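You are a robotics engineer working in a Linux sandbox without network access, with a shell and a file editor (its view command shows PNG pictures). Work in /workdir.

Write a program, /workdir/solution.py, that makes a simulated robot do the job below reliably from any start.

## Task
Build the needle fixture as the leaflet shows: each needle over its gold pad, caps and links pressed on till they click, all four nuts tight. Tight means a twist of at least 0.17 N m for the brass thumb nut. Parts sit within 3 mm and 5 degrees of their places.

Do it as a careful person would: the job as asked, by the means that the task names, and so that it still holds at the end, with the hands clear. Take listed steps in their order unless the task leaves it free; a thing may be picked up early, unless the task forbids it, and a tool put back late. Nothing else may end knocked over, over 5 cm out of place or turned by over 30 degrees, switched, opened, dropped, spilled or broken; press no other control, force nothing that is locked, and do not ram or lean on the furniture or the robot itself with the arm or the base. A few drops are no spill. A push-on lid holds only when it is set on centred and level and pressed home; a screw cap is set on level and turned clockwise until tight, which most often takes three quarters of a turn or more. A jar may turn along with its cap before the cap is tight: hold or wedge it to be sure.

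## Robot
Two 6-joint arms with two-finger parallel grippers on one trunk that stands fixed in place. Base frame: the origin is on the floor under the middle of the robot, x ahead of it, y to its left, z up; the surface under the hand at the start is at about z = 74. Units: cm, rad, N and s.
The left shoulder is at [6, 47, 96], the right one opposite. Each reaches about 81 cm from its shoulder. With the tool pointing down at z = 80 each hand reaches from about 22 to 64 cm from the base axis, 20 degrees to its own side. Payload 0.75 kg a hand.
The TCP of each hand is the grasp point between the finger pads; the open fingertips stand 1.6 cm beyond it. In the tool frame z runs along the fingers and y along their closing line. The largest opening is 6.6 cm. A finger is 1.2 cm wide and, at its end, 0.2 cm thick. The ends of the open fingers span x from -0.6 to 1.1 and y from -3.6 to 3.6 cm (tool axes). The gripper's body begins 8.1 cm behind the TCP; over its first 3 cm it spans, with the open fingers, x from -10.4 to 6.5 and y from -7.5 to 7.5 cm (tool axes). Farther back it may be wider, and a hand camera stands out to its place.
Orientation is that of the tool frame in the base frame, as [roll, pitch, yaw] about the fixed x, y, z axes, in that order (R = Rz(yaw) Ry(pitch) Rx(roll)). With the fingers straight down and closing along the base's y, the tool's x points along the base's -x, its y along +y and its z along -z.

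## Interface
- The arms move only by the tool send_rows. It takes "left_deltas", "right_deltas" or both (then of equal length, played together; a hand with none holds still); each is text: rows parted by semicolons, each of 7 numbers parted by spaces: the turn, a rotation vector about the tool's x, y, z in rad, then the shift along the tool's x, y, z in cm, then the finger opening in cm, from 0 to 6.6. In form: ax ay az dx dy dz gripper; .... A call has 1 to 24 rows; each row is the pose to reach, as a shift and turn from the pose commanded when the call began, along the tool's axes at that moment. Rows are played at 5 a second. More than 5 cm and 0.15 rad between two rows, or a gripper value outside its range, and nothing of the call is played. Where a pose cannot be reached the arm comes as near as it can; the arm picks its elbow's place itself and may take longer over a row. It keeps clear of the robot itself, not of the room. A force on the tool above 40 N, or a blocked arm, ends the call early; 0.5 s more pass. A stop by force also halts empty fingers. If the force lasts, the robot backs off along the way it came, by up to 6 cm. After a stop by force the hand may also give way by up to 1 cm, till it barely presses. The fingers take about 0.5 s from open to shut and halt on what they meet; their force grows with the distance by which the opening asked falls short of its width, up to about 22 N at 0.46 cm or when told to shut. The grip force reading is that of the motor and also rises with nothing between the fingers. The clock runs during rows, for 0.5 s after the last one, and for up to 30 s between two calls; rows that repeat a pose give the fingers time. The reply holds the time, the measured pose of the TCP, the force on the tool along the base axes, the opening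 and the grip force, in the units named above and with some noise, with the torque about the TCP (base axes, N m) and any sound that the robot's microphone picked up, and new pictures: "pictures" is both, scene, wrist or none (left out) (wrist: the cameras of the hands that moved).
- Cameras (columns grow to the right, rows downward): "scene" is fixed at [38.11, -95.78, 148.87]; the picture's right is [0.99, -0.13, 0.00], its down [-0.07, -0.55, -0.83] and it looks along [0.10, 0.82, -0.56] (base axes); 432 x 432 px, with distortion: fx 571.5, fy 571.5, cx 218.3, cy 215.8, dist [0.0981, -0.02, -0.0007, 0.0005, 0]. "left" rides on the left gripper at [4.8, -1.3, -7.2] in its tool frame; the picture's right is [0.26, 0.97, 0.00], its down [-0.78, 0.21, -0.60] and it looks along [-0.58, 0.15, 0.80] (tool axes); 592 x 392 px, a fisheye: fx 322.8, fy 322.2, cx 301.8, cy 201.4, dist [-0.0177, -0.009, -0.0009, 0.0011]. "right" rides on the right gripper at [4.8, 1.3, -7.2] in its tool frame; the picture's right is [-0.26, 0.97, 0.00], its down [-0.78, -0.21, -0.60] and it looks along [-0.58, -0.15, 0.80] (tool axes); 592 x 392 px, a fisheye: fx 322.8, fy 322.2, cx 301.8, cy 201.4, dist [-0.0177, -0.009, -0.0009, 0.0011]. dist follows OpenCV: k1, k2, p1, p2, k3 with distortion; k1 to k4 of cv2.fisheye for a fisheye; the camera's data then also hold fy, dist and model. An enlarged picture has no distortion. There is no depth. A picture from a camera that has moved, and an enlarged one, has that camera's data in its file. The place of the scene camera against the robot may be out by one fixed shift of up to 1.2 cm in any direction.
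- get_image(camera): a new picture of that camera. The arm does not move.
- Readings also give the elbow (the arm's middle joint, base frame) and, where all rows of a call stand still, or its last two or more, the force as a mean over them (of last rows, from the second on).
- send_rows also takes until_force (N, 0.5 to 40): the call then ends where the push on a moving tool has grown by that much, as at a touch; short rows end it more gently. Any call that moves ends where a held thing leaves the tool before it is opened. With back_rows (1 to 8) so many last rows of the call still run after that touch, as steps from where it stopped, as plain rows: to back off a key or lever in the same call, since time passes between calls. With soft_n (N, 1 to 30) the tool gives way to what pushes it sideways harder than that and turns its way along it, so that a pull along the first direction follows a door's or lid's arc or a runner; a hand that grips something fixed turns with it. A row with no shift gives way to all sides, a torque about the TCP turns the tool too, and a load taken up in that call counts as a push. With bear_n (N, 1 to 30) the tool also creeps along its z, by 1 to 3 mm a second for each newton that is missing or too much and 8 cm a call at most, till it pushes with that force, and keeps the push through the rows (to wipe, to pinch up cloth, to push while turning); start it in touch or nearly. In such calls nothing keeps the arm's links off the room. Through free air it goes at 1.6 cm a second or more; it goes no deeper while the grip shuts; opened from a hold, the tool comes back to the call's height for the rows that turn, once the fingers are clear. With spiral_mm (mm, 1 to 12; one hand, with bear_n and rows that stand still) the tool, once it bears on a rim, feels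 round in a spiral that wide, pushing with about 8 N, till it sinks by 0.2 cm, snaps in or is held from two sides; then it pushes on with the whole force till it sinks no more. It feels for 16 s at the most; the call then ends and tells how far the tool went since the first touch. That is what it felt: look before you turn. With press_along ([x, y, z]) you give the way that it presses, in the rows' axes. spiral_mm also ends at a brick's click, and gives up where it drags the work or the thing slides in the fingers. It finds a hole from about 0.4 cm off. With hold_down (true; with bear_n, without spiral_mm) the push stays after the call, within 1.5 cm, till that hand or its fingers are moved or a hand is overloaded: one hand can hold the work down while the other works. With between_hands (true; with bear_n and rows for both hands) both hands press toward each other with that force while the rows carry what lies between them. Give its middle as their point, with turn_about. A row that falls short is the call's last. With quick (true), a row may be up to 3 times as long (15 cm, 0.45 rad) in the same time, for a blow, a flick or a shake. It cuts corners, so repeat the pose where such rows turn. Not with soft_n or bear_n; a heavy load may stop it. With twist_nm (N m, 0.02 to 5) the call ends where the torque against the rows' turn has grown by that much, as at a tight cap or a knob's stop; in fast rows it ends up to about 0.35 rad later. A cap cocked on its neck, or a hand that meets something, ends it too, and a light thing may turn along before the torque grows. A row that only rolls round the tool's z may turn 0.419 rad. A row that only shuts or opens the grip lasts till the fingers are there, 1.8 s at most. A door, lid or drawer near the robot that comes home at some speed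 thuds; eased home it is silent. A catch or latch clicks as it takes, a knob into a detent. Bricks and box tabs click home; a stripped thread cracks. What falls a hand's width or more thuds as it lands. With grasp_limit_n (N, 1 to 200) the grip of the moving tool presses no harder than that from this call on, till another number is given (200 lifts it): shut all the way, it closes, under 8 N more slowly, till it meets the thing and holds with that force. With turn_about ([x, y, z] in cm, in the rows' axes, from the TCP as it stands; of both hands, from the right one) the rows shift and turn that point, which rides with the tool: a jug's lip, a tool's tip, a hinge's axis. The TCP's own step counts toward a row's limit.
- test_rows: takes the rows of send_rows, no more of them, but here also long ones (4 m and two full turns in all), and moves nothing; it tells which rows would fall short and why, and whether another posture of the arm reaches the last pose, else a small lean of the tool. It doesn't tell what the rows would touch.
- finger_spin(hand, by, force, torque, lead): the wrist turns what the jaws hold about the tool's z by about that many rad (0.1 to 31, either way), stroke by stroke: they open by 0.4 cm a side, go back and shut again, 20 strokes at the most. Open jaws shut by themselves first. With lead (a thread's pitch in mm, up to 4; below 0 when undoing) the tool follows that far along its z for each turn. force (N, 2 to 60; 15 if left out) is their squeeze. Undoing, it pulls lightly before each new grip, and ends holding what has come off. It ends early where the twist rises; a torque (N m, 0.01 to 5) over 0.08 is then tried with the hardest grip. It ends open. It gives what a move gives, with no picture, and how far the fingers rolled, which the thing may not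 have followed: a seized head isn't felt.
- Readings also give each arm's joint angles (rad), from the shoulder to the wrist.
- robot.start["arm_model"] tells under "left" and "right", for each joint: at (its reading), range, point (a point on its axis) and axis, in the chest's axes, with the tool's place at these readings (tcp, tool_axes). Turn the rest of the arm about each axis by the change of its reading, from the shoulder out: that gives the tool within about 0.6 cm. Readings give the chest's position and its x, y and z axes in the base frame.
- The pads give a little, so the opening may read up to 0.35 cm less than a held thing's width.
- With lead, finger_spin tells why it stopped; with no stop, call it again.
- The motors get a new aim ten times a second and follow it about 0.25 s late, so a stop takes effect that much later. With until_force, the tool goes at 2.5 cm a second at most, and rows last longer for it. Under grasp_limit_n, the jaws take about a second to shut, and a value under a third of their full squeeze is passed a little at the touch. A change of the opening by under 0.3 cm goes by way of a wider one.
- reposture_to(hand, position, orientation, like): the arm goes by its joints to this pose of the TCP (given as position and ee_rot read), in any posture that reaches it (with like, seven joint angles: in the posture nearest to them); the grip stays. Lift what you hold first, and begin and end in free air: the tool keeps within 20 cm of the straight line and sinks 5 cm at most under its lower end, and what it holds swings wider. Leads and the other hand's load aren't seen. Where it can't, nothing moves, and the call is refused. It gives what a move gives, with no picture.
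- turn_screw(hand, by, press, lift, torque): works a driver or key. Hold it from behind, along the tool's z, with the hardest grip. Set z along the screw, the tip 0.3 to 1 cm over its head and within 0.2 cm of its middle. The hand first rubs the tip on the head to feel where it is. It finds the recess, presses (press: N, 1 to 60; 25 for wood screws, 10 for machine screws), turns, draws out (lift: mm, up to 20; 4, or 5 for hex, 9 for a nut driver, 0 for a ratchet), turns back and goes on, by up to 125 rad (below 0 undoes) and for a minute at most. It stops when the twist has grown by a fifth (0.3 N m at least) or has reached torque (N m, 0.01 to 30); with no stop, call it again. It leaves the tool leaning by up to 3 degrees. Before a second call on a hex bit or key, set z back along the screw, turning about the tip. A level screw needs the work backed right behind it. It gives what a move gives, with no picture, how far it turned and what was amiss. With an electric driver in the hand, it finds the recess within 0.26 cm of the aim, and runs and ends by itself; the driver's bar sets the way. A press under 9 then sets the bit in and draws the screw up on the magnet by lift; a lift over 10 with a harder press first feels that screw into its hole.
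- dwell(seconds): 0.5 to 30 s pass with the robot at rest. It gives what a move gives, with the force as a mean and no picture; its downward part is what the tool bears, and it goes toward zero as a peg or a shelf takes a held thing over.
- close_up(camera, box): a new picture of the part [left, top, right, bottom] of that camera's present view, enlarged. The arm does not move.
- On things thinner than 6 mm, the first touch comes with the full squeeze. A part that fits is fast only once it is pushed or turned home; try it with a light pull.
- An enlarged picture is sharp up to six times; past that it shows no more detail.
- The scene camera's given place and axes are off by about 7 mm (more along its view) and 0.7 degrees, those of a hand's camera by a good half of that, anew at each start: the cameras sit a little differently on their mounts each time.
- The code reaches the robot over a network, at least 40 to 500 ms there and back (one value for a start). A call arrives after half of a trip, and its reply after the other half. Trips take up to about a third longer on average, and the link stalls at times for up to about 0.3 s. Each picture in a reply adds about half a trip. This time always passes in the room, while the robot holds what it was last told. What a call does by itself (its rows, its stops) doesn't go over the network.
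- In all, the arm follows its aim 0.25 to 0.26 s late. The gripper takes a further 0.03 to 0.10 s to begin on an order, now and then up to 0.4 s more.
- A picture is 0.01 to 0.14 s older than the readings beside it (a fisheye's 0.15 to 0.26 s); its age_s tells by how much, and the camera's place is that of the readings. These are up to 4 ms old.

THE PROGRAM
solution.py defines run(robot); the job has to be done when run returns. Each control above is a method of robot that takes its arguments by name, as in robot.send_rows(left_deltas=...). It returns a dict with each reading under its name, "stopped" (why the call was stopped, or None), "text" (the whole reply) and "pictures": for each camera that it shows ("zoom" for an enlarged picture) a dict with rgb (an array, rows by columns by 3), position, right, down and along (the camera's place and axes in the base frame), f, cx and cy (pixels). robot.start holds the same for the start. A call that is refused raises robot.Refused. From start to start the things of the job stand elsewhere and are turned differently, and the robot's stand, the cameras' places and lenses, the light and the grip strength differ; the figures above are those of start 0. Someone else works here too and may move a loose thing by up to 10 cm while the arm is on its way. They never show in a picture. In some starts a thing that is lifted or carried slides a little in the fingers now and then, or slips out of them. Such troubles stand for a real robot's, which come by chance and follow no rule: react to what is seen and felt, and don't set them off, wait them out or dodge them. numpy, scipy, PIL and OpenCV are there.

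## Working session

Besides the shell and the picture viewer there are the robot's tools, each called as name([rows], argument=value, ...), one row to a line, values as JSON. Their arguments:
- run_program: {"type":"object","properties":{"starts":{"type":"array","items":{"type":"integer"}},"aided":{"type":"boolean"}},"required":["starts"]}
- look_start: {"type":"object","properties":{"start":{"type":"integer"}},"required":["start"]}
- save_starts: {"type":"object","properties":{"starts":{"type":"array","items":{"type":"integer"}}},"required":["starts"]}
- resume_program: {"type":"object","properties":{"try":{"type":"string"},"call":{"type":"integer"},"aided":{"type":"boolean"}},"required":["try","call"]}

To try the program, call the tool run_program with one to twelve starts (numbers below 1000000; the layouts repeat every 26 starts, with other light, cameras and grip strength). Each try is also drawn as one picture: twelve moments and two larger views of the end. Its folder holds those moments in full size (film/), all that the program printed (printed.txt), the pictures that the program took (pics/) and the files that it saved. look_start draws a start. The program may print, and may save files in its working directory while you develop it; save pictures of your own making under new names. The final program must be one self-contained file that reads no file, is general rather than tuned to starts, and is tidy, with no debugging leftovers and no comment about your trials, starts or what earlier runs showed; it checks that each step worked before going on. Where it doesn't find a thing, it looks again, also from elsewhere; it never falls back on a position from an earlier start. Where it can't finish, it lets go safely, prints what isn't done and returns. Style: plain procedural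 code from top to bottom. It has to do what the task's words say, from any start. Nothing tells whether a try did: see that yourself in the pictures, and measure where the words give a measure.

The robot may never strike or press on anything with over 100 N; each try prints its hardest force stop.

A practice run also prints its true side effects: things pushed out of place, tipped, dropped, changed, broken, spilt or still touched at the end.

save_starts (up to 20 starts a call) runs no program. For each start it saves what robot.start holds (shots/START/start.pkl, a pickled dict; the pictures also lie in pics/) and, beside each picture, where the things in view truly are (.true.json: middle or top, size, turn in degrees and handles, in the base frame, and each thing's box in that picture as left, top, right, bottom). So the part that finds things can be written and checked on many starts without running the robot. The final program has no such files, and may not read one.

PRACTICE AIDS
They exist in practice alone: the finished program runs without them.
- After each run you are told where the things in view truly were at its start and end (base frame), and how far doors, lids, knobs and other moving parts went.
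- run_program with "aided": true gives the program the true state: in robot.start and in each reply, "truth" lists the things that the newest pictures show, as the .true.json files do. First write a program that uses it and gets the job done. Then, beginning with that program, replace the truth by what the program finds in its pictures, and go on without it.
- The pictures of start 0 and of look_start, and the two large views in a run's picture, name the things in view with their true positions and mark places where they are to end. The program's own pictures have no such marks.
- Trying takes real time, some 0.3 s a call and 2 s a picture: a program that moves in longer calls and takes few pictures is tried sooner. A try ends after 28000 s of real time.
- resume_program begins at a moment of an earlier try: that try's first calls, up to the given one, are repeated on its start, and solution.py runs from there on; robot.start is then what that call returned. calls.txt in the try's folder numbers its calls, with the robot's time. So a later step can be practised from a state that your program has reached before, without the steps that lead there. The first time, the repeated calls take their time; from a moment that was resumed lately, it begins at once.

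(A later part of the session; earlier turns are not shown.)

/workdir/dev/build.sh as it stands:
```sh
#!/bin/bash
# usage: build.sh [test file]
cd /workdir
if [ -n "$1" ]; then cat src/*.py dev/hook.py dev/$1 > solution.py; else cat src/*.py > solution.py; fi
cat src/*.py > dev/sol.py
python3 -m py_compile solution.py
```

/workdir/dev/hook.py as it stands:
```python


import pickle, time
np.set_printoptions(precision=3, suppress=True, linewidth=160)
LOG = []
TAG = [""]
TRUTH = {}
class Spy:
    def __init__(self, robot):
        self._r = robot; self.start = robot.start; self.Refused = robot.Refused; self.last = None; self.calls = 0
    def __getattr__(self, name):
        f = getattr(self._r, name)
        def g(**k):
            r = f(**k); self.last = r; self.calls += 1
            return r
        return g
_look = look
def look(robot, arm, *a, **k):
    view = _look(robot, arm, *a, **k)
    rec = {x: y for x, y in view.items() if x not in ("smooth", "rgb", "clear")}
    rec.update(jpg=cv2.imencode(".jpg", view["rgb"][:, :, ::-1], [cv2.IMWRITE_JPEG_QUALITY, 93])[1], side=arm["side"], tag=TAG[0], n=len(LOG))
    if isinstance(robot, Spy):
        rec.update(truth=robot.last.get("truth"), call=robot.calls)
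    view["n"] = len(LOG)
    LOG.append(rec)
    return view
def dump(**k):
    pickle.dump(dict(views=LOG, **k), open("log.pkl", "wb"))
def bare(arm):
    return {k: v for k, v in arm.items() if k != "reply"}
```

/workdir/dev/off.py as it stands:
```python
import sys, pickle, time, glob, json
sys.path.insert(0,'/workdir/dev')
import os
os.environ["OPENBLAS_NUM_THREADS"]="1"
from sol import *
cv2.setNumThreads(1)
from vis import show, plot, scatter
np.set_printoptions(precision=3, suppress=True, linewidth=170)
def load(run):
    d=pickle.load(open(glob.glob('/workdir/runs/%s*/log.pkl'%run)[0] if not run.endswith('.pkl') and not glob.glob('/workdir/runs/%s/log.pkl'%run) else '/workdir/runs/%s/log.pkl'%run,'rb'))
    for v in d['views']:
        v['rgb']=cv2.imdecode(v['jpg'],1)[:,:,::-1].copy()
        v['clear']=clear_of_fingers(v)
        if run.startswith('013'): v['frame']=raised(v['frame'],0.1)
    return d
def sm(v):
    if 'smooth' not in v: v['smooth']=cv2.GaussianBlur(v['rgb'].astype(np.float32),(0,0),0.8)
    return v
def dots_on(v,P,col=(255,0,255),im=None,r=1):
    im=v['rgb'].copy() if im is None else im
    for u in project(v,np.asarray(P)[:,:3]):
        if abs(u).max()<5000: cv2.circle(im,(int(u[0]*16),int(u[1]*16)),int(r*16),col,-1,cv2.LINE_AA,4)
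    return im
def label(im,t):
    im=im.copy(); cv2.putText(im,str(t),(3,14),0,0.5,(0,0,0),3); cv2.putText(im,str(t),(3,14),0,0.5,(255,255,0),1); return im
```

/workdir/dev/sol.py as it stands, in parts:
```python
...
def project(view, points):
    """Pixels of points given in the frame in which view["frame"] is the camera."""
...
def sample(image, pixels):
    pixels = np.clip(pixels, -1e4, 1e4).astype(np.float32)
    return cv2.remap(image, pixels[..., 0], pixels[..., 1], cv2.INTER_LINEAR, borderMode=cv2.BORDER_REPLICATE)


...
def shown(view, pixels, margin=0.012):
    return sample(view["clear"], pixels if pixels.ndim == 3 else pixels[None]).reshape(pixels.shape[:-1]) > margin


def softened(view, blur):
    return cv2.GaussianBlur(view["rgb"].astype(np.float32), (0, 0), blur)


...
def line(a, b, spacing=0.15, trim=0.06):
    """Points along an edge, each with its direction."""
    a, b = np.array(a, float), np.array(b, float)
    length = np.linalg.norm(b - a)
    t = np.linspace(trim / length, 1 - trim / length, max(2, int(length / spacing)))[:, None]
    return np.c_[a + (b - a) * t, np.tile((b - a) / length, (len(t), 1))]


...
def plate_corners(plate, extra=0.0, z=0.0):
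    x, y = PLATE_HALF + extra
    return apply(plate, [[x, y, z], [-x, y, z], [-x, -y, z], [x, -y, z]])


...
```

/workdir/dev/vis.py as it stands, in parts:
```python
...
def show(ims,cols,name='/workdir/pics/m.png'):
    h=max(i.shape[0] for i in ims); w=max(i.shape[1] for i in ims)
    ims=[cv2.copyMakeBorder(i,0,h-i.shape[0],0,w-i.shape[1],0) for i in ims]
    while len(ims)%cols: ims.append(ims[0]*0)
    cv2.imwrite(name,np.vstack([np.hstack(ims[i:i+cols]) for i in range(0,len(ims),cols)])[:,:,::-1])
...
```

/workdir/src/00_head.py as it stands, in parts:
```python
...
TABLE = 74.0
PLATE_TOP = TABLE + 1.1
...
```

```bash
cd /workdir; cat > src/55_map.py <<'EOF'


# ---------------------------------------------------------------- a map of the table

def map_points(z, step=1):
    x, y = np.mgrid[0:MAP_SIZE[0]:step, 0:MAP_SIZE[1]:step] * CELL + MAP_LOW[:, None, None]
    return np.dstack([x, y, np.full(x.shape, z)])


def cells_of(points):
    cells = np.clip(np.round((points[..., :2] - MAP_LOW) / CELL).astype(int), 0, np.subtract(MAP_SIZE, 1))
    return cells[..., 0], cells[..., 1]


def widened(layer, distance):
    size = 2 * int(round(distance / CELL)) + 1
    return cv2.dilate(layer.astype(np.float32), cv2.getStructuringElement(cv2.MORPH_ELLIPSE, (size, size)))


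def table_colour(views, plate):
    """The table's colour for one camera, taken from round the base."""
    corners = plate_corners(plate, 3.0, TABLE - PLATE_TOP)
    ring = np.concatenate([line(a, b, 0.5)[:, :3] for a, b in zip(corners, np.roll(corners, 1, axis=0))])
    colours = []
    for view in views:
        pixels = project(view, ring)
        colours.append(sample(view["rgb"], pixels[None])[0][shown(view, pixels)])
    colours = np.log(np.concatenate(colours) + 10.0)
    grey = np.ptp(colours, axis=1) < 0.2
    colours = colours[grey] if grey.sum() > 20 else colours
    return np.median(colours[colours[:, 1] >= np.percentile(colours[:, 1], 40)], axis=0)


def bare_table(view, colour):
    """The pixels that show the table: wide, smooth stretches of its colour."""
    level = np.log(softened(view, 0.7 + view["f"] / 900) + 10) - colour
    slope = np.hypot(cv2.Sobel(level, -1, 1, 0), cv2.Sobel(level, -1, 0, 1)).max(axis=2) / 8 * view["f"] / 34
    bare = (np.ptp(level, axis=2) < 0.1) & (np.abs(level[..., 1] + 0.05) < 0.42) & (slope < 0.35) & (view["clear"] > 0.015)
    _, labels, stats, _ = cv2.connectedComponentsWithStats(bare.astype(np.uint8), connectivity=4)
    return (bare & (stats[labels, cv2.CC_STAT_AREA] > (0.2 * view["f"]) ** 2)).astype(np.uint8)


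def note_table(bench, view, colour):
    """Strikes from the map whatever the view looks through on its way to the bare table."""
    bare = bare_table(view, colour)
    points = map_points(TABLE)
    bench["free"] |= sample(bare, project(view, points.reshape(-1, 3)).reshape(MAP_SIZE + (2,))) > 0
    for level, z in zip(bench["solid"], LEVELS):
        points = map_points(TABLE + z, 2)[level]
        if len(points):
            pixels = np.clip(project(view, points), 0, np.subtract(bare.shape[::-1], 1)).astype(int)
            level[level] = bare[pixels[:, 1], pixels[:, 0]] == 0
EOF
cat >> src/00_head.py <<'EOF'
# The map of the table: its corner, its size in cells, and the heights at which it tells what is solid.
MAP_LOW = np.array([18.0, -62.0])
MAP_SIZE = (280, 496)
CELL = 0.25
LEVELS = np.arange(1.0, 15.0)
EOF
dev/build.sh; cd dev; cat > t6.py <<'EOF'
from off import *
ims=[]
for run in sys.argv[1:]:
    d=load(run); P=d['bench']['plate']
    col={s:table_colour([v for v in d['views'] if v['side']==s and v['tag']=='base'],P) for s in ('left','right')}; print(np.exp(col['left'])-10,np.exp(col['right'])-10)
    mos=np.zeros(MAP_SIZE+(3,),np.uint8); best=np.zeros(MAP_SIZE)
    for v in d['views']:
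        if v['tag']=='survey':
            pts=map_points(74); px=project(v,pts.reshape(-1,3)).reshape(MAP_SIZE+(2,)); w=shown(v,px)/(1+np.linalg.norm(pts[...,:2]-v['frame'][:2,3]-[3,0],axis=2))
            m=w>best; mos[m]=sample(v['rgb'],px)[m]; best[m]=w[m]
    row=[mos]
    for fish in (0,1):
        b={'free':np.zeros(MAP_SIZE,bool),'solid':np.ones((len(LEVELS),140,248),bool)}; t=time.time()
        for v in d['views']:
            if v['tag'] in('survey','base') and (fish or v['rgb'].shape[0]==592): note_table(b,v,col[v['side']])
        print(time.time()-t)
        h=(b['solid']*LEVELS[:,None,None]).max(0); h=cv2.resize(h,MAP_SIZE[::-1],interpolation=0)
        im=cv2.applyColorMap((h*18).astype(np.uint8),cv2.COLORMAP_JET)[:,:,::-1].copy(); im[b['free']]=255; row.append(im)
    ims+=[cv2.resize(i[::-1,::-1],None,fx=1.3,fy=1.3) for i in row]
show(ims,3)
EOF
python3 t6.py 014_start2 014_start7 014_start13 014_start17
```

```text
[196. 201. 209.] [190. 189. 191.]
7.194274663925171
9.91196060180664
[234. 242. 250.] [223. 232. 237.]
6.745579719543457
9.379914283752441
[240. 238. 231.] [208. 212. 210.]
6.867045879364014
9.519681692123413
[185. 193. 204.] [182. 192. 194.]
6.913995027542114
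9.515167474746704
```

View /workdir/pics/m.png

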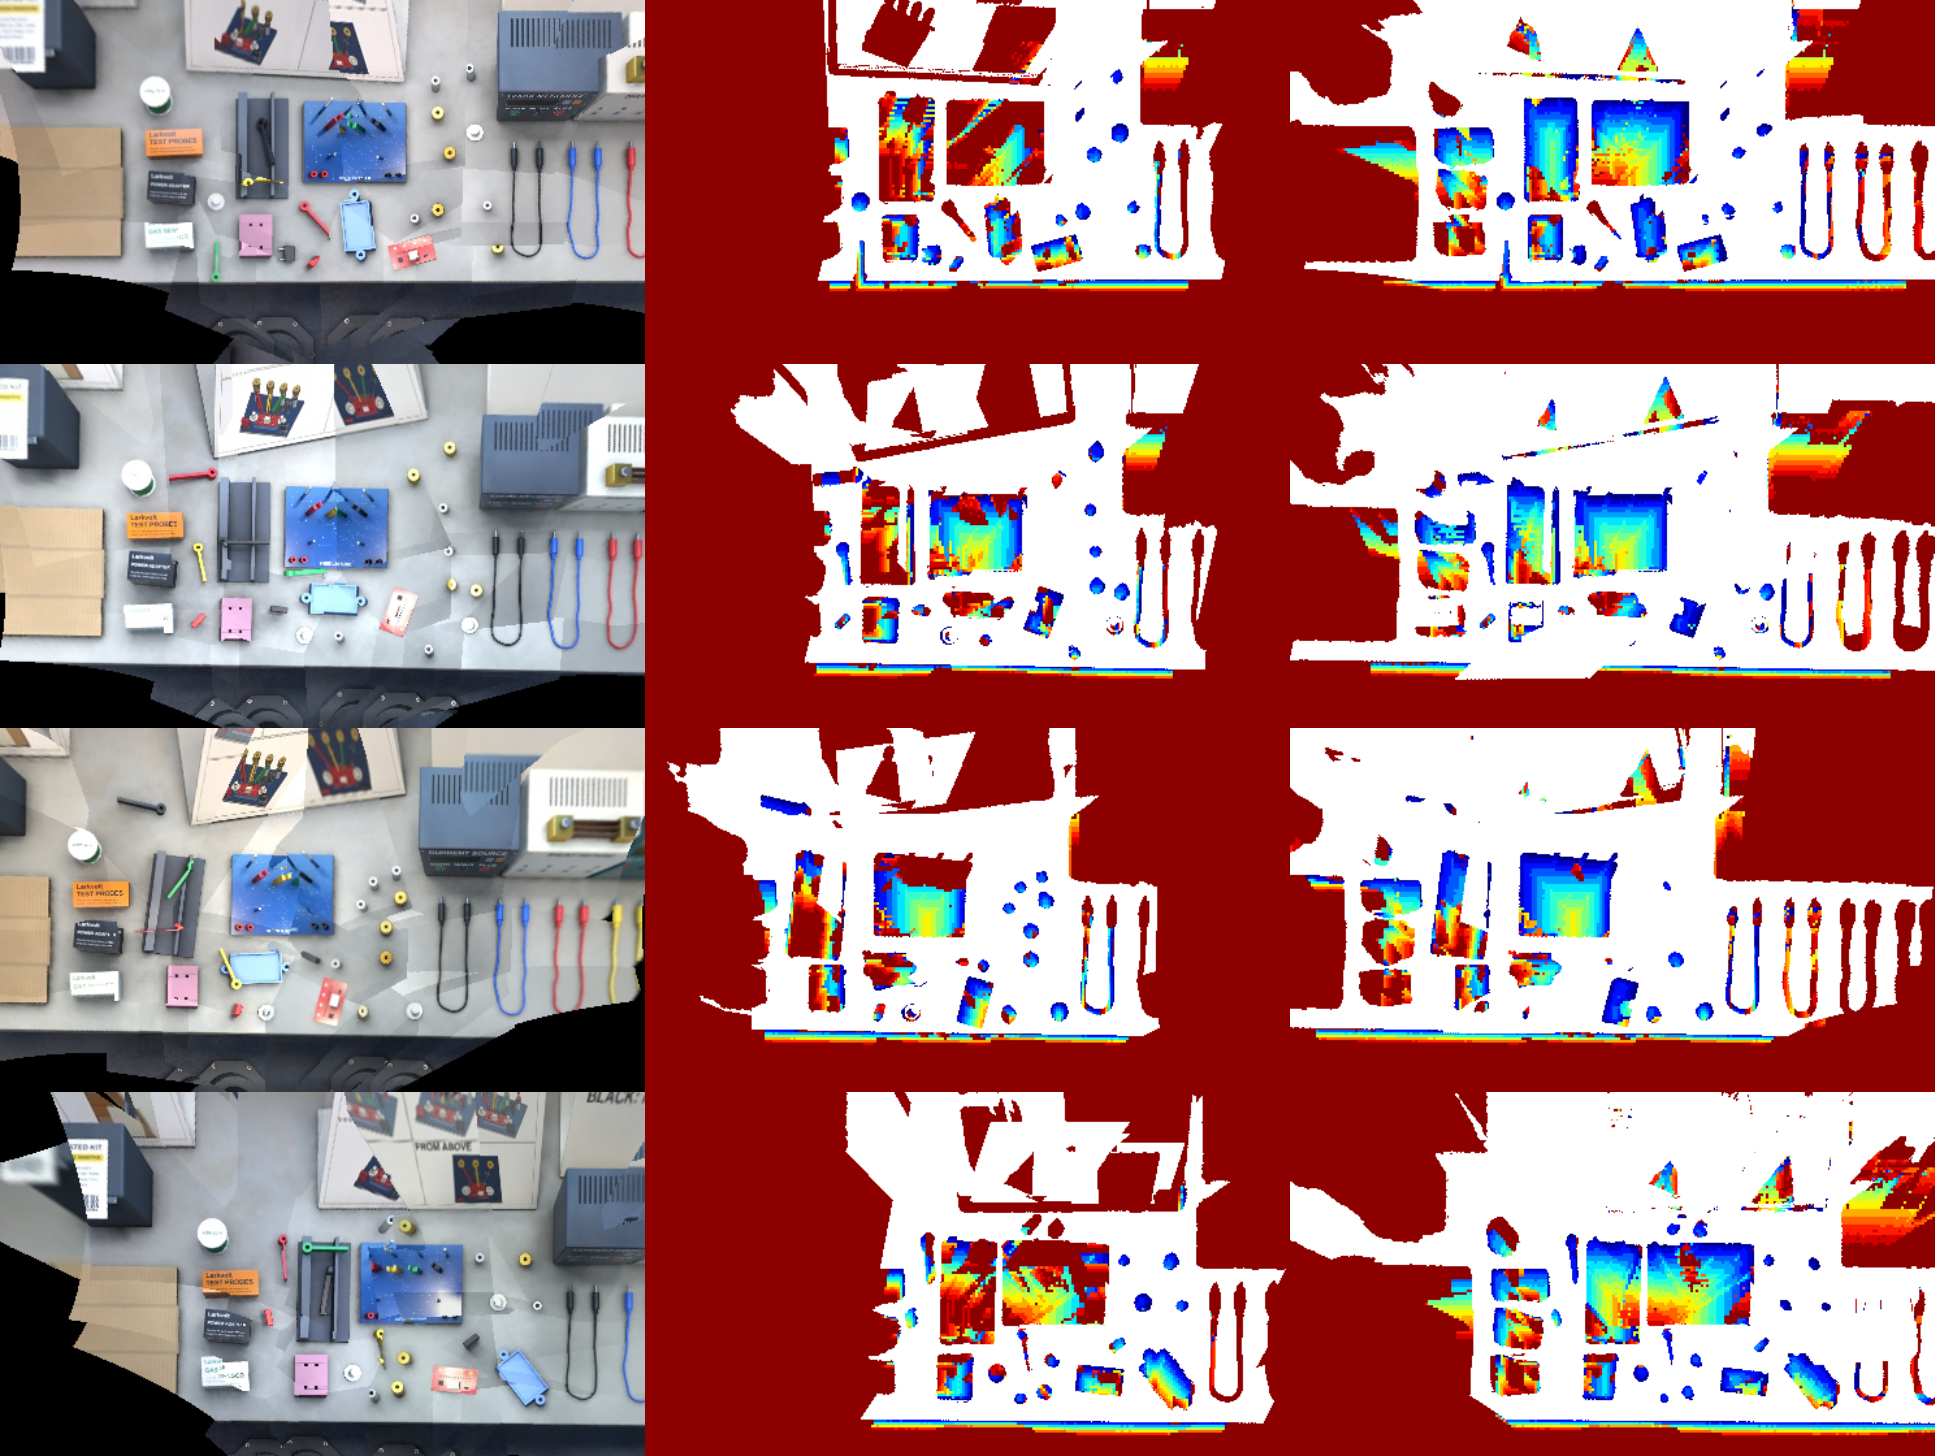

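```bash
cd /workdir; ls; wc -l src/*.py dev/*.py; cat dev/build.sh; cat src/00_head.py src/03_parts.py
```

```text
__pycache__
dev
pics
runs
shots
solution.py
src
start0
    44 src/00_head.py
    39 src/03_parts.py
    19 src/05_dots.py
    86 src/10_geom.py
   189 src/20_arm.py
   139 src/30_camera.py
   164 src/40_calibrate.py
   109 src/45_start.py
   255 src/50_shapes.py
    52 src/55_map.py
    13 dev/a1.py
    27 dev/a10.py
    44 dev/a11.py
    12 dev/a12.py
     8 dev/a13.py
    40 dev/a14.py
    50 dev/a2.py
    25 dev/a3.py
    17 dev/a4.py
    16 dev/a5.py
    17 dev/a6.py
     8 dev/a7.py
     8 dev/a8.py
    12 dev/a9.py
    70 dev/dims.py
    15 dev/e1.py
    64 dev/e10.py
    52 dev/e11.py
    19 dev/e2.py
    15 dev/e3.py
    16 dev/e4.py
    17 dev/e5.py
    16 dev/e6.py
    13 dev/e7.py
    27 dev/e8.py
    29 dev/e9.py
    30 dev/hook.py
   115 dev/lib0.py
    25 dev/off.py
  1096 dev/sol.py
    18 dev/t1.py
    15 dev/t2.py
    25 dev/t3.py
    23 dev/t4.py
    24 dev/t5.py
    20 dev/t6.py
   151 dev/vis.py
  3288 total
#!/bin/bash
# usage: build.sh [test file]
cd /workdir
if [ -n "$1" ]; then cat src/*.py dev/hook.py dev/$1 > solution.py; else cat src/*.py > solution.py; fi
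cat src/*.py > dev/sol.py
python3 -m py_compile solution.py
"""Builds the needle fixture.  Lengths are in cm and angles in rad."""
from functools import cache

import cv2
import numpy as np
from numpy.linalg import inv
from scipy import fft
from scipy.spatial import cKDTree
from scipy.spatial.transform import Rotation

# The arms.
JOINTS = [0, 1, 3, 4, 5, 6]
OPEN = 6.6
TIP_IN_TOOL = (0.3, 0.0, 1.6)
LAG_LOW = np.array([-2.5, -0.66, -13.0, -3.0, -4.0, -2.5]) / 1000
LAG_HIGH = np.array([2.5, -0.1, -3.0, 3.0, 3.0, 2.5]) / 1000
ERROR_SPREAD = np.array([0.015, 0.01, 0.02, 0.05, 0.05, 0.05, 0.7, 0.7, 0.7, 0.006, 0.006, 0.006,
                         0.7, 0.7, 0.4, 0.006, 0.006, 0.003, 0.004, 0.006, 0.006])
ARM_NOISE = np.repeat([0.02, 0.001], 3)
# One finger, from the middle of its tip's inner edge: its outline, and solids that hold it.
FINGER_OUTLINE = [[0.495, 0.018, 0.018], [-0.495, 0.0, -0.018], [0.486, 0.175, 0.049],
                  [1.123, 1.51, -3.1], [-1.601, 0.307, -3.1]]
FINGER_HULLS = [
    [[0.5, 0, 0], [-0.5, 0, 0], [0.5, 0.18, 0.05], [-0.5, 0.18, 0.05], [1.35, 0.4, -4.2], [1.35, 2.0, -4.2],
     [-2.0, 0.4, -4.2], [-2.0, 2.0, -4.2]],
    [[1.5, 0.4, -4.2], [1.5, 3.0, -4.2], [-2.0, 0.4, -4.2], [-2.0, 3.0, -4.2], [2.0, 0.4, -7.5], [2.0, 3.0, -7.5],
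     [-3.0, 0.6, -7.5], [-3.0, 3.0, -7.5]],
]
EDGE_SLOPE = 0.6

# The bench and the base.
TABLE = 74.0
PLATE_TOP = TABLE + 1.1
PLATE_HALF = np.array([7.5, 10.0])
# Distance, angle ahead of the fingers, lean, turn and roll of the views that measure an arm.
CALIBRATION_VIEWS = [(34, 0.55, 0.1, 0.0, 0.0), (28, 0.5, 0.15, -0.6, 0.2), (25, 0.3, 0.5, -0.3, -0.2),
                     (30, 0.15, 0.6, 0.2, 0.1), (26, 0.5, 0.1, 0.5, -0.2), (38, 0.75, -0.1, 0.2, 0.0),
                     (25, 0.6, 0.0, -0.1, 0.0), (30, 0.4, 0.3, 0.4, 0.0), (30, 0.4, 0.3, -0.4, 0.0),
                     (34, 0.3, 0.5, 0.0, 0.0)]
# The map of the table: its corner, its size in cells, and the heights at which it tells what is solid.
MAP_LOW = np.array([18.0, -62.0])
MAP_SIZE = (280, 496)
CELL = 0.25
LEVELS = np.arange(1.0, 15.0)

# The parts.  A solid is (x, y, bottom, top, radius) or (x, y, bottom, top, half along x, half along y);
# a mark is an outline on one: (x, y, z, radius) or (x, y, z, half along x, half along y).
# "period" is the turn about z after which a part looks the same; "rests" are (roll, pitch) as it may lie.
QUARTER = np.pi / 2
SHAPES = {
    "nest": {"colour": "blue", "count": 1, "period": np.pi, "rests": [(0, 0)],
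             "solids": [(0, 0, 0, 1.24, 4.75, 2.83), (5.6, 0, 0, 1.24, 0.935), (-5.6, 0, 0, 1.24, 0.935)],
             "marks": [(0, 0, 1.24, 4.35, 2.5), (5.6, 0, 1.24, 0.33), (-5.6, 0, 1.24, 0.33)]},
    "board": {"colour": "red", "count": 1, "period": 2 * np.pi, "rests": [(0, 0)],
              "solids": [(0, 0, 0, 0.16, 4.3, 2.39), (0, -0.9, 0.16, 1.64, 1.09, 0.735)],
              "marks": [(x, 1.6, 0.17, 0.295) for x in (-3, -1, 1, 3)]},
    "cap": {"colour": "white", "count": 2, "period": 0, "rests": [(0, 0), (0, 1.05), (0, np.pi)],
            "solids": [(0, 0, 0, 0.25, 1.6), (0, 0, 0.25, 1.68, 0.785)], "marks": []},
    "pillar": {"colour": "steel", "count": 4, "period": 0, "rests": [(0, 0), (0, QUARTER)],
               "solids": [(0, 0, 0, 2.4, 0.79)], "marks": [(0, 0, 2.4, 0.35), (0, 0, 0, 0.35)]},
    "nut": {"colour": "brass", "count": 4, "period": 0, "rests": [(0, 0), (0, QUARTER), (0, np.pi)],
            "solids": [(0, 0, 0.82, 1.85, 1.19), (0, 0, 0, 0.82, 0.82)],
            "marks": [(0, 0, 1.93, 1.07), (0, 0, 1.93, 0.335), (0, 0, 0, 0.335)]},
}
for COLOUR in ("red", "black"):
    SHAPES[COLOUR + " link"] = {
        "colour": COLOUR, "count": 1, "period": np.pi, "rests": [(0, 0), (QUARTER, 0), (np.pi, 0)], "marks": [],
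        "solids": [(0, 0, 1.15, 3.08, 1.46, 0.46), (0.95, 0, 0, 1.15, 0.2), (-0.95, 0, 0, 1.15, 0.2)]}
for COLOUR, LENGTH in (("red", 8.1), ("yellow", 7.02), ("green", 7.02), ("black", 8.1)):
    SHAPES[COLOUR + " arm"] = {
        "colour": COLOUR, "count": 1, "period": 2 * np.pi,
        "rests": [(0, -0.16), (QUARTER, 0.07), (-QUARTER, 0.07), (np.pi, 0)],
        "solids": [(0, 0, 0, 0.89, 0.895), ((LENGTH + 0.85) / 2, 0, 0.02, 0.86, (LENGTH - 0.85) / 2, 0.285),
                   (LENGTH - 0.28, 0, -1.19, 0.02, 0.05)],
        "marks": [(0, 0, 0.89, 0.34), (0, 0, 0, 0.34)]}
# Ranges of log(red / green), log(blue / green) and log(brightness) for each colour.
COLOURS = {
    "red": [(0.4, 3), (-0.15, 0.6), (3, 6)], "yellow": [(-0.05, 0.35), (-2, -0.3), (3.5, 6)],
    "brass": [(-0.05, 0.4), (-2, -0.25), (3.5, 6)], "green": [(-2, -0.35), (-0.8, -0.08), (3, 6)],
    "blue": [(-0.7, -0.2), (0.1, 0.7), (4.4, 6)], "black": [(-0.25, 0.1), (-0.1, 0.3), (0, 4.6)],
    "white": [(-0.15, 0.08), (-0.08, 0.15), (5.0, 6)], "steel": [(-0.25, 0.1), (-0.1, 0.3), (4.0, 6)],
}
RANDOM = np.random.default_rng(0)
```

```bash
cd /workdir; cat src/10_geom.py src/20_arm.py
```

```text
# ---------------------------------------------------------------- geometry

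def rot(vector):
    return cv2.Rodrigues(np.asarray(vector, float))[0]


def rot_z(angle):
    return rot([0, 0, angle])


def rot_vector(R):
    return Rotation.from_matrix(R).as_rotvec()


def frame(p=(0, 0, 0), R=None):
    T = np.eye(4)
    T[:3, 3] = p
    if R is not None:
        T[:3, :3] = R
    return T


def flat_frame(x, y, z, yaw=0.0):
    return frame((x, y, z), rot_z(yaw))


def step_frame(x):
    """The frame that shifts by x[:3] and turns by x[3:6]."""
    return frame(x[:3], rot(x[3:6]))


def frame_step(T):
    return np.r_[T[:3, 3], rot_vector(T[:3, :3])]


def shifted(T, shift):
    return frame(T[:3, 3] + shift, T[:3, :3])


def raised(T, height):
    return shifted(T, np.array([0, 0, height]))


def apply(T, points):
    return np.asarray(points, float) @ T[:3, :3].T + T[:3, 3]


def yaw_of(T):
    return np.arctan2(T[1, 0], T[0, 0])


def lean_of(T):
    return np.arccos(np.clip(T[2, 2], -1, 1))


def wrap(angle):
    return (angle + np.pi) % (2 * np.pi) - np.pi


def squared_up(R):
    u, _, v = np.linalg.svd(np.asarray(R, float))
    return u @ v


def blend(A, B, t):
    turn = rot_vector(A[:3, :3].T @ B[:3, :3])
    return frame(A[:3, 3] + t * (B[:3, 3] - A[:3, 3]), A[:3, :3] @ rot(t * turn))


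def hand_frame(tip, yaw=0.0, lean=0.0):
    """Fingertips at tip, pointing down and leaning forward along the heading yaw."""
    return frame(tip, rot_z(yaw) @ rot([0, -lean, 0]) @ np.diag([-1.0, 1.0, -1.0]))


def solve(residual, x, scale, rounds=4, step=1e-5):
    """Least squares on residual(x) = (misses, priors), trusting misses over scale less; gives x and its information."""
    x = np.array(x, float)
    for _ in range(rounds):
        misses, priors = residual(x)
        r = np.r_[misses, priors]
        weight = np.r_[1 / np.sqrt(1 + (misses / scale) ** 2), np.ones(len(priors))]
        J = np.array([(np.concatenate(residual(x + step * e)) - r) * weight / step for e in np.eye(len(x))]).T
        x = x - np.linalg.lstsq(J, r * weight, rcond=None)[0]
    return x, J.T @ J


# ---------------------------------------------------------------- arm model

def new_arm(robot, side):
    start = robot.start
    model = start["arm_model"][side]
    chest = np.array(start["chest position"], float)
    axes = np.array(model["axis"], float)[JOINTS]
    tool = frame(np.array(model["tcp"]) + chest, squared_up(np.transpose(model["tool_axes"])))
    picture = start["pictures"][side]
    arm = {
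        "side": side, "sign": 1 if side == "left" else -1,
        "zero": np.array(model["at"])[JOINTS], "range": np.array(model["range"])[JOINTS],
        "points": np.array(model["point"])[JOINTS] + chest,
        "axes": axes / np.linalg.norm(axes, axis=1, keepdims=True),
        "tool": tool, "aim": tool, "q": np.array(model["at"])[JOINTS], "grip": OPEN,
        "lens": {key: picture[key] for key in ("f", "fy", "cx", "cy", "dist", "model")},
        "size": picture["rgb"].shape[1::-1],
        "mounts": [inv(tool) @ picture_frame(picture)],
        "errors": np.zeros(len(ERROR_SPREAD)), "sights": [], "trim": np.zeros(6),
        "reply": start, "width": OPEN, "held": None,
    }
    arm["mount"] = arm["mounts"][0]
    arm["tip"] = inv(arm["mount"]) @ frame(TIP_IN_TOOL)
    return arm


def picture_frame(picture):
    axes = np.transpose([picture["right"], picture["down"], picture["along"]])
    return frame(picture["position"], squared_up(axes))


def forward(arm, q):
    """The tool's frame as the motors read it, and its Jacobian."""
    R, t = np.eye(3), np.zeros(3)
    axes, points = np.empty((6, 3)), np.empty((6, 3))
    for j, turn in enumerate(q - arm["zero"]):
        axis, point = arm["axes"][j], arm["points"][j]
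        axes[j], points[j] = R @ axis, R @ point + t
        Q = rot(axis * turn)
        t, R = t + R @ (point - Q @ point), R @ Q
    T = frame(t, R) @ arm["tool"]
    return T, np.r_[np.cross(axes, T[:3, 3] - points).T, axes.T]


def true_camera(arm, q, errors=None):
    """The camera's true frame: joint offsets, sag, the camera's mount and the arm's foot."""
    e = arm["errors"] if errors is None else errors
    T, J = forward(arm, q + e[:6])
    sag = J @ (np.r_[0, e[17:21], 0] * J[2] / 30)
    T = frame(T[:3, 3] + sag[:3], rot(sag[3:]) @ T[:3, :3])
    lean = rot([e[15], e[16], 0])
    shoulder = arm["points"][1]
    return frame(shoulder - lean @ shoulder + e[12:15], lean) @ T @ step_frame(e[6:12]) @ arm["mount"]


def true_tip(arm, q=None):
    """The frame midway between the fingertips, with the tool's axes."""
    return true_camera(arm, arm["q"] if q is None else q) @ arm["tip"]


def first_guess(arm, T):
    """Joint angles for a tool frame, elbow up, from the lengths of the links."""
    shoulder, elbow, wrist = arm["points"][[1, 2, 4]]
    upper, fore = np.linalg.norm(elbow - shoulder), np.linalg.norm(wrist - elbow)
    reach = T[:3, 3] - T[:3, 2] * np.linalg.norm(arm["tool"][:3, 3] - wrist) - shoulder
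    span = np.linalg.norm(reach)
    bend = (span ** 2 - upper ** 2 - fore ** 2) / (2 * upper * fore)
    if abs(bend) >= 0.995:
        return None
    bend = np.arccos(bend)
    upper_tilt = np.arccos(reach[2] / span) - np.arctan2(fore * np.sin(bend), upper + fore * np.cos(bend))
    offset = np.arccos((elbow - shoulder)[2] / upper) - arm["zero"][1]
    heading = np.arctan2(reach[1], reach[0])
    q = np.array([heading * arm["axes"][0, 2], upper_tilt - offset, bend + offset, 0, 0, 0])
    local = rot([0, np.pi / 2 - q[1] - q[2], 0]) @ rot_z(-heading) @ T[:3, 2]
    q[4] = np.arccos(np.clip(local[0], -1, 1))
    q[3] = arm["sign"] * np.arctan2(-local[1], -local[2])
    T0, J = forward(arm, q)
    q[5] = rot_vector(T[:3, :3] @ T0[:3, :3].T) @ J[3:, 5]
    return q


def read_joints(arm, T, q):
    """Joint angles near q at which the motors read the tool frame T."""
    for _ in range(3):
        T0, J = forward(arm, q)
        q = q + np.linalg.solve(J, np.r_[T[:3, 3] - T0[:3, 3], rot_vector(T[:3, :3] @ T0[:3, :3].T)])
    return q


def joints_for(arm, tip, near=None):
    """Joint readings that truly put the fingertips at the frame tip, or None."""
    q = first_guess(arm, tip @ inv(arm["mount"] @ arm["tip"])) if near is None else near
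    for _ in range(12 if q is not None else 0):
        T = true_tip(arm, q)
        tool, J = forward(arm, q)
        turn = rot_vector(tip[:3, :3] @ T[:3, :3].T)
        shift = tip[:3, 3] - T[:3, 3] - np.cross(turn, T[:3, 3] - tool[:3, 3])
        change = np.linalg.lstsq(J, np.r_[shift, turn], rcond=None)[0]
        q = q + change * min(1.0, 0.3 / (np.abs(change).max() + 1e-9))
        if np.abs(change).max() < 1e-4:
            return q
    return None


def margin_of(arm, q):
    """How far the joints are from their stops and from a straight elbow or wrist, in rad."""
    if q is None:
        return -1.0
    stops = np.minimum(q - arm["range"][:, 0], arm["range"][:, 1] - q) - [0, 0.01, 0, 0, 0.05, 0.08]
    return min(stops.min(), q[2] - 0.55, q[4] - 0.3, 1.9 - abs(q[3]))


# ---------------------------------------------------------------- moving

def take_reply(arm, reply):
    side = arm["side"]
    tool = frame(reply[side + "_position"], Rotation.from_euler("xyz", reply[side + "_ee_rot"]).as_matrix())
    q = np.array(reply[side + "_joint angles"])[JOINTS]
    T, J = forward(arm, q)
    miss = np.r_[tool[:3, 3] - T[:3, 3], rot_vector(tool[:3, :3] @ T[:3, :3].T), np.zeros(6)]
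    weight = np.repeat([100, 1500, 1000, 1000], 3)
    arm["q"] = q + np.linalg.lstsq(np.r_[J, np.eye(6)] * weight[:, None], miss * weight, rcond=None)[0]
    arm["reply"] = reply
    arm["width"] = reply[side + "_grip_width"]


def lags(arm, q):
    """By how much each joint's command leads it when it moves toward less and toward more."""
    reach = abs(forward(arm, q)[1][2, 1])
    low, high = LAG_LOW.copy(), LAG_HIGH.copy()
    low[1], high[1] = low[1] * reach, high[1] * reach
    return low + arm["trim"], high + arm["trim"]


def lead(arm, q, way):
    """The command that makes the joints pass q; way runs from -1 to 1 for each."""
    low, high = lags(arm, q)
    return q + (low + high) / 2 + way * (high - low) / 2


def play(robot, arm, commands, grip=None, **options):
    """Sends joint commands as rows; grip is one opening or one for each row."""
    grips = np.broadcast_to(arm["grip"] if grip is None else grip, len(commands))
    for first in range(0, len(commands), 24):
        rows = []
        for q, opening in zip(commands[first:first + 24], grips[first:]):
            step = frame_step(inv(arm["aim"]) @ forward(arm, q)[0])
            rows.append(np.r_[step[3:].round(3), step[:3].round(2), round(float(opening), 2)])
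        text = ";".join(" ".join("%.3f" % value for value in row) for row in rows)
        reply = robot.send_rows(**{arm["side"] + "_deltas": text}, pictures="none", **options)
        arm["aim"] = arm["aim"] @ frame(rows[-1][3:6], rot(rows[-1][:3]))
        arm["grip"] = rows[-1][6]
        take_reply(arm, reply)
        if reply["stopped"]:
            return reply["stopped"]
    return None


def take_command(robot, arm, q):
    """Commands a pose outright, so that the rows that follow start from a known one."""
    T = forward(arm, lead(arm, q, 0))[0]
    angles = Rotation.from_matrix(T[:3, :3]).as_euler("xyz")
    reply = robot.reposture_to(hand=arm["side"], position=T[:3, 3].tolist(), orientation=angles.tolist(),
                               like=np.insert(q, 2, 0).tolist())
    arm["aim"] = T
    take_reply(arm, reply)


def commands_along(arm, path, stride, swing=0.13):
    """Rows through the joint path, no longer than stride (cm) and swing (rad)."""
    out = []
    for a, b in zip(path, path[1:]):
        frames = [forward(arm, a + (b - a) * t)[0] for t in np.linspace(0, 1, 5)]
        steps = np.array([frame_step(inv(A) @ B) for A, B in zip(frames, frames[1:])])
        shift, turn = np.linalg.norm(steps[:, :3], axis=1).max(), np.linalg.norm(steps[:, 3:], axis=1).max()
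        count = int(np.ceil(max(4 * shift / stride, 4 * turn / swing, 1e-6)))
        way = np.clip((b - a) / 0.002, -1, 1)
        out += [lead(arm, a + (b - a) * (i + 1) / count, way) for i in range(count)]
    return out


def follow(robot, arm, path, stride=3.0, grip=None, rest=1):
    """Moves from where the arm is through the joint path, and eases off at its end."""
    commands = commands_along(arm, [arm["q"]] + list(path), stride)
    eased = (commands[-1] + lead(arm, path[-1], 0)) / 2
    return play(robot, arm, commands + commands[-1:] + [eased] * rest, grip)
```

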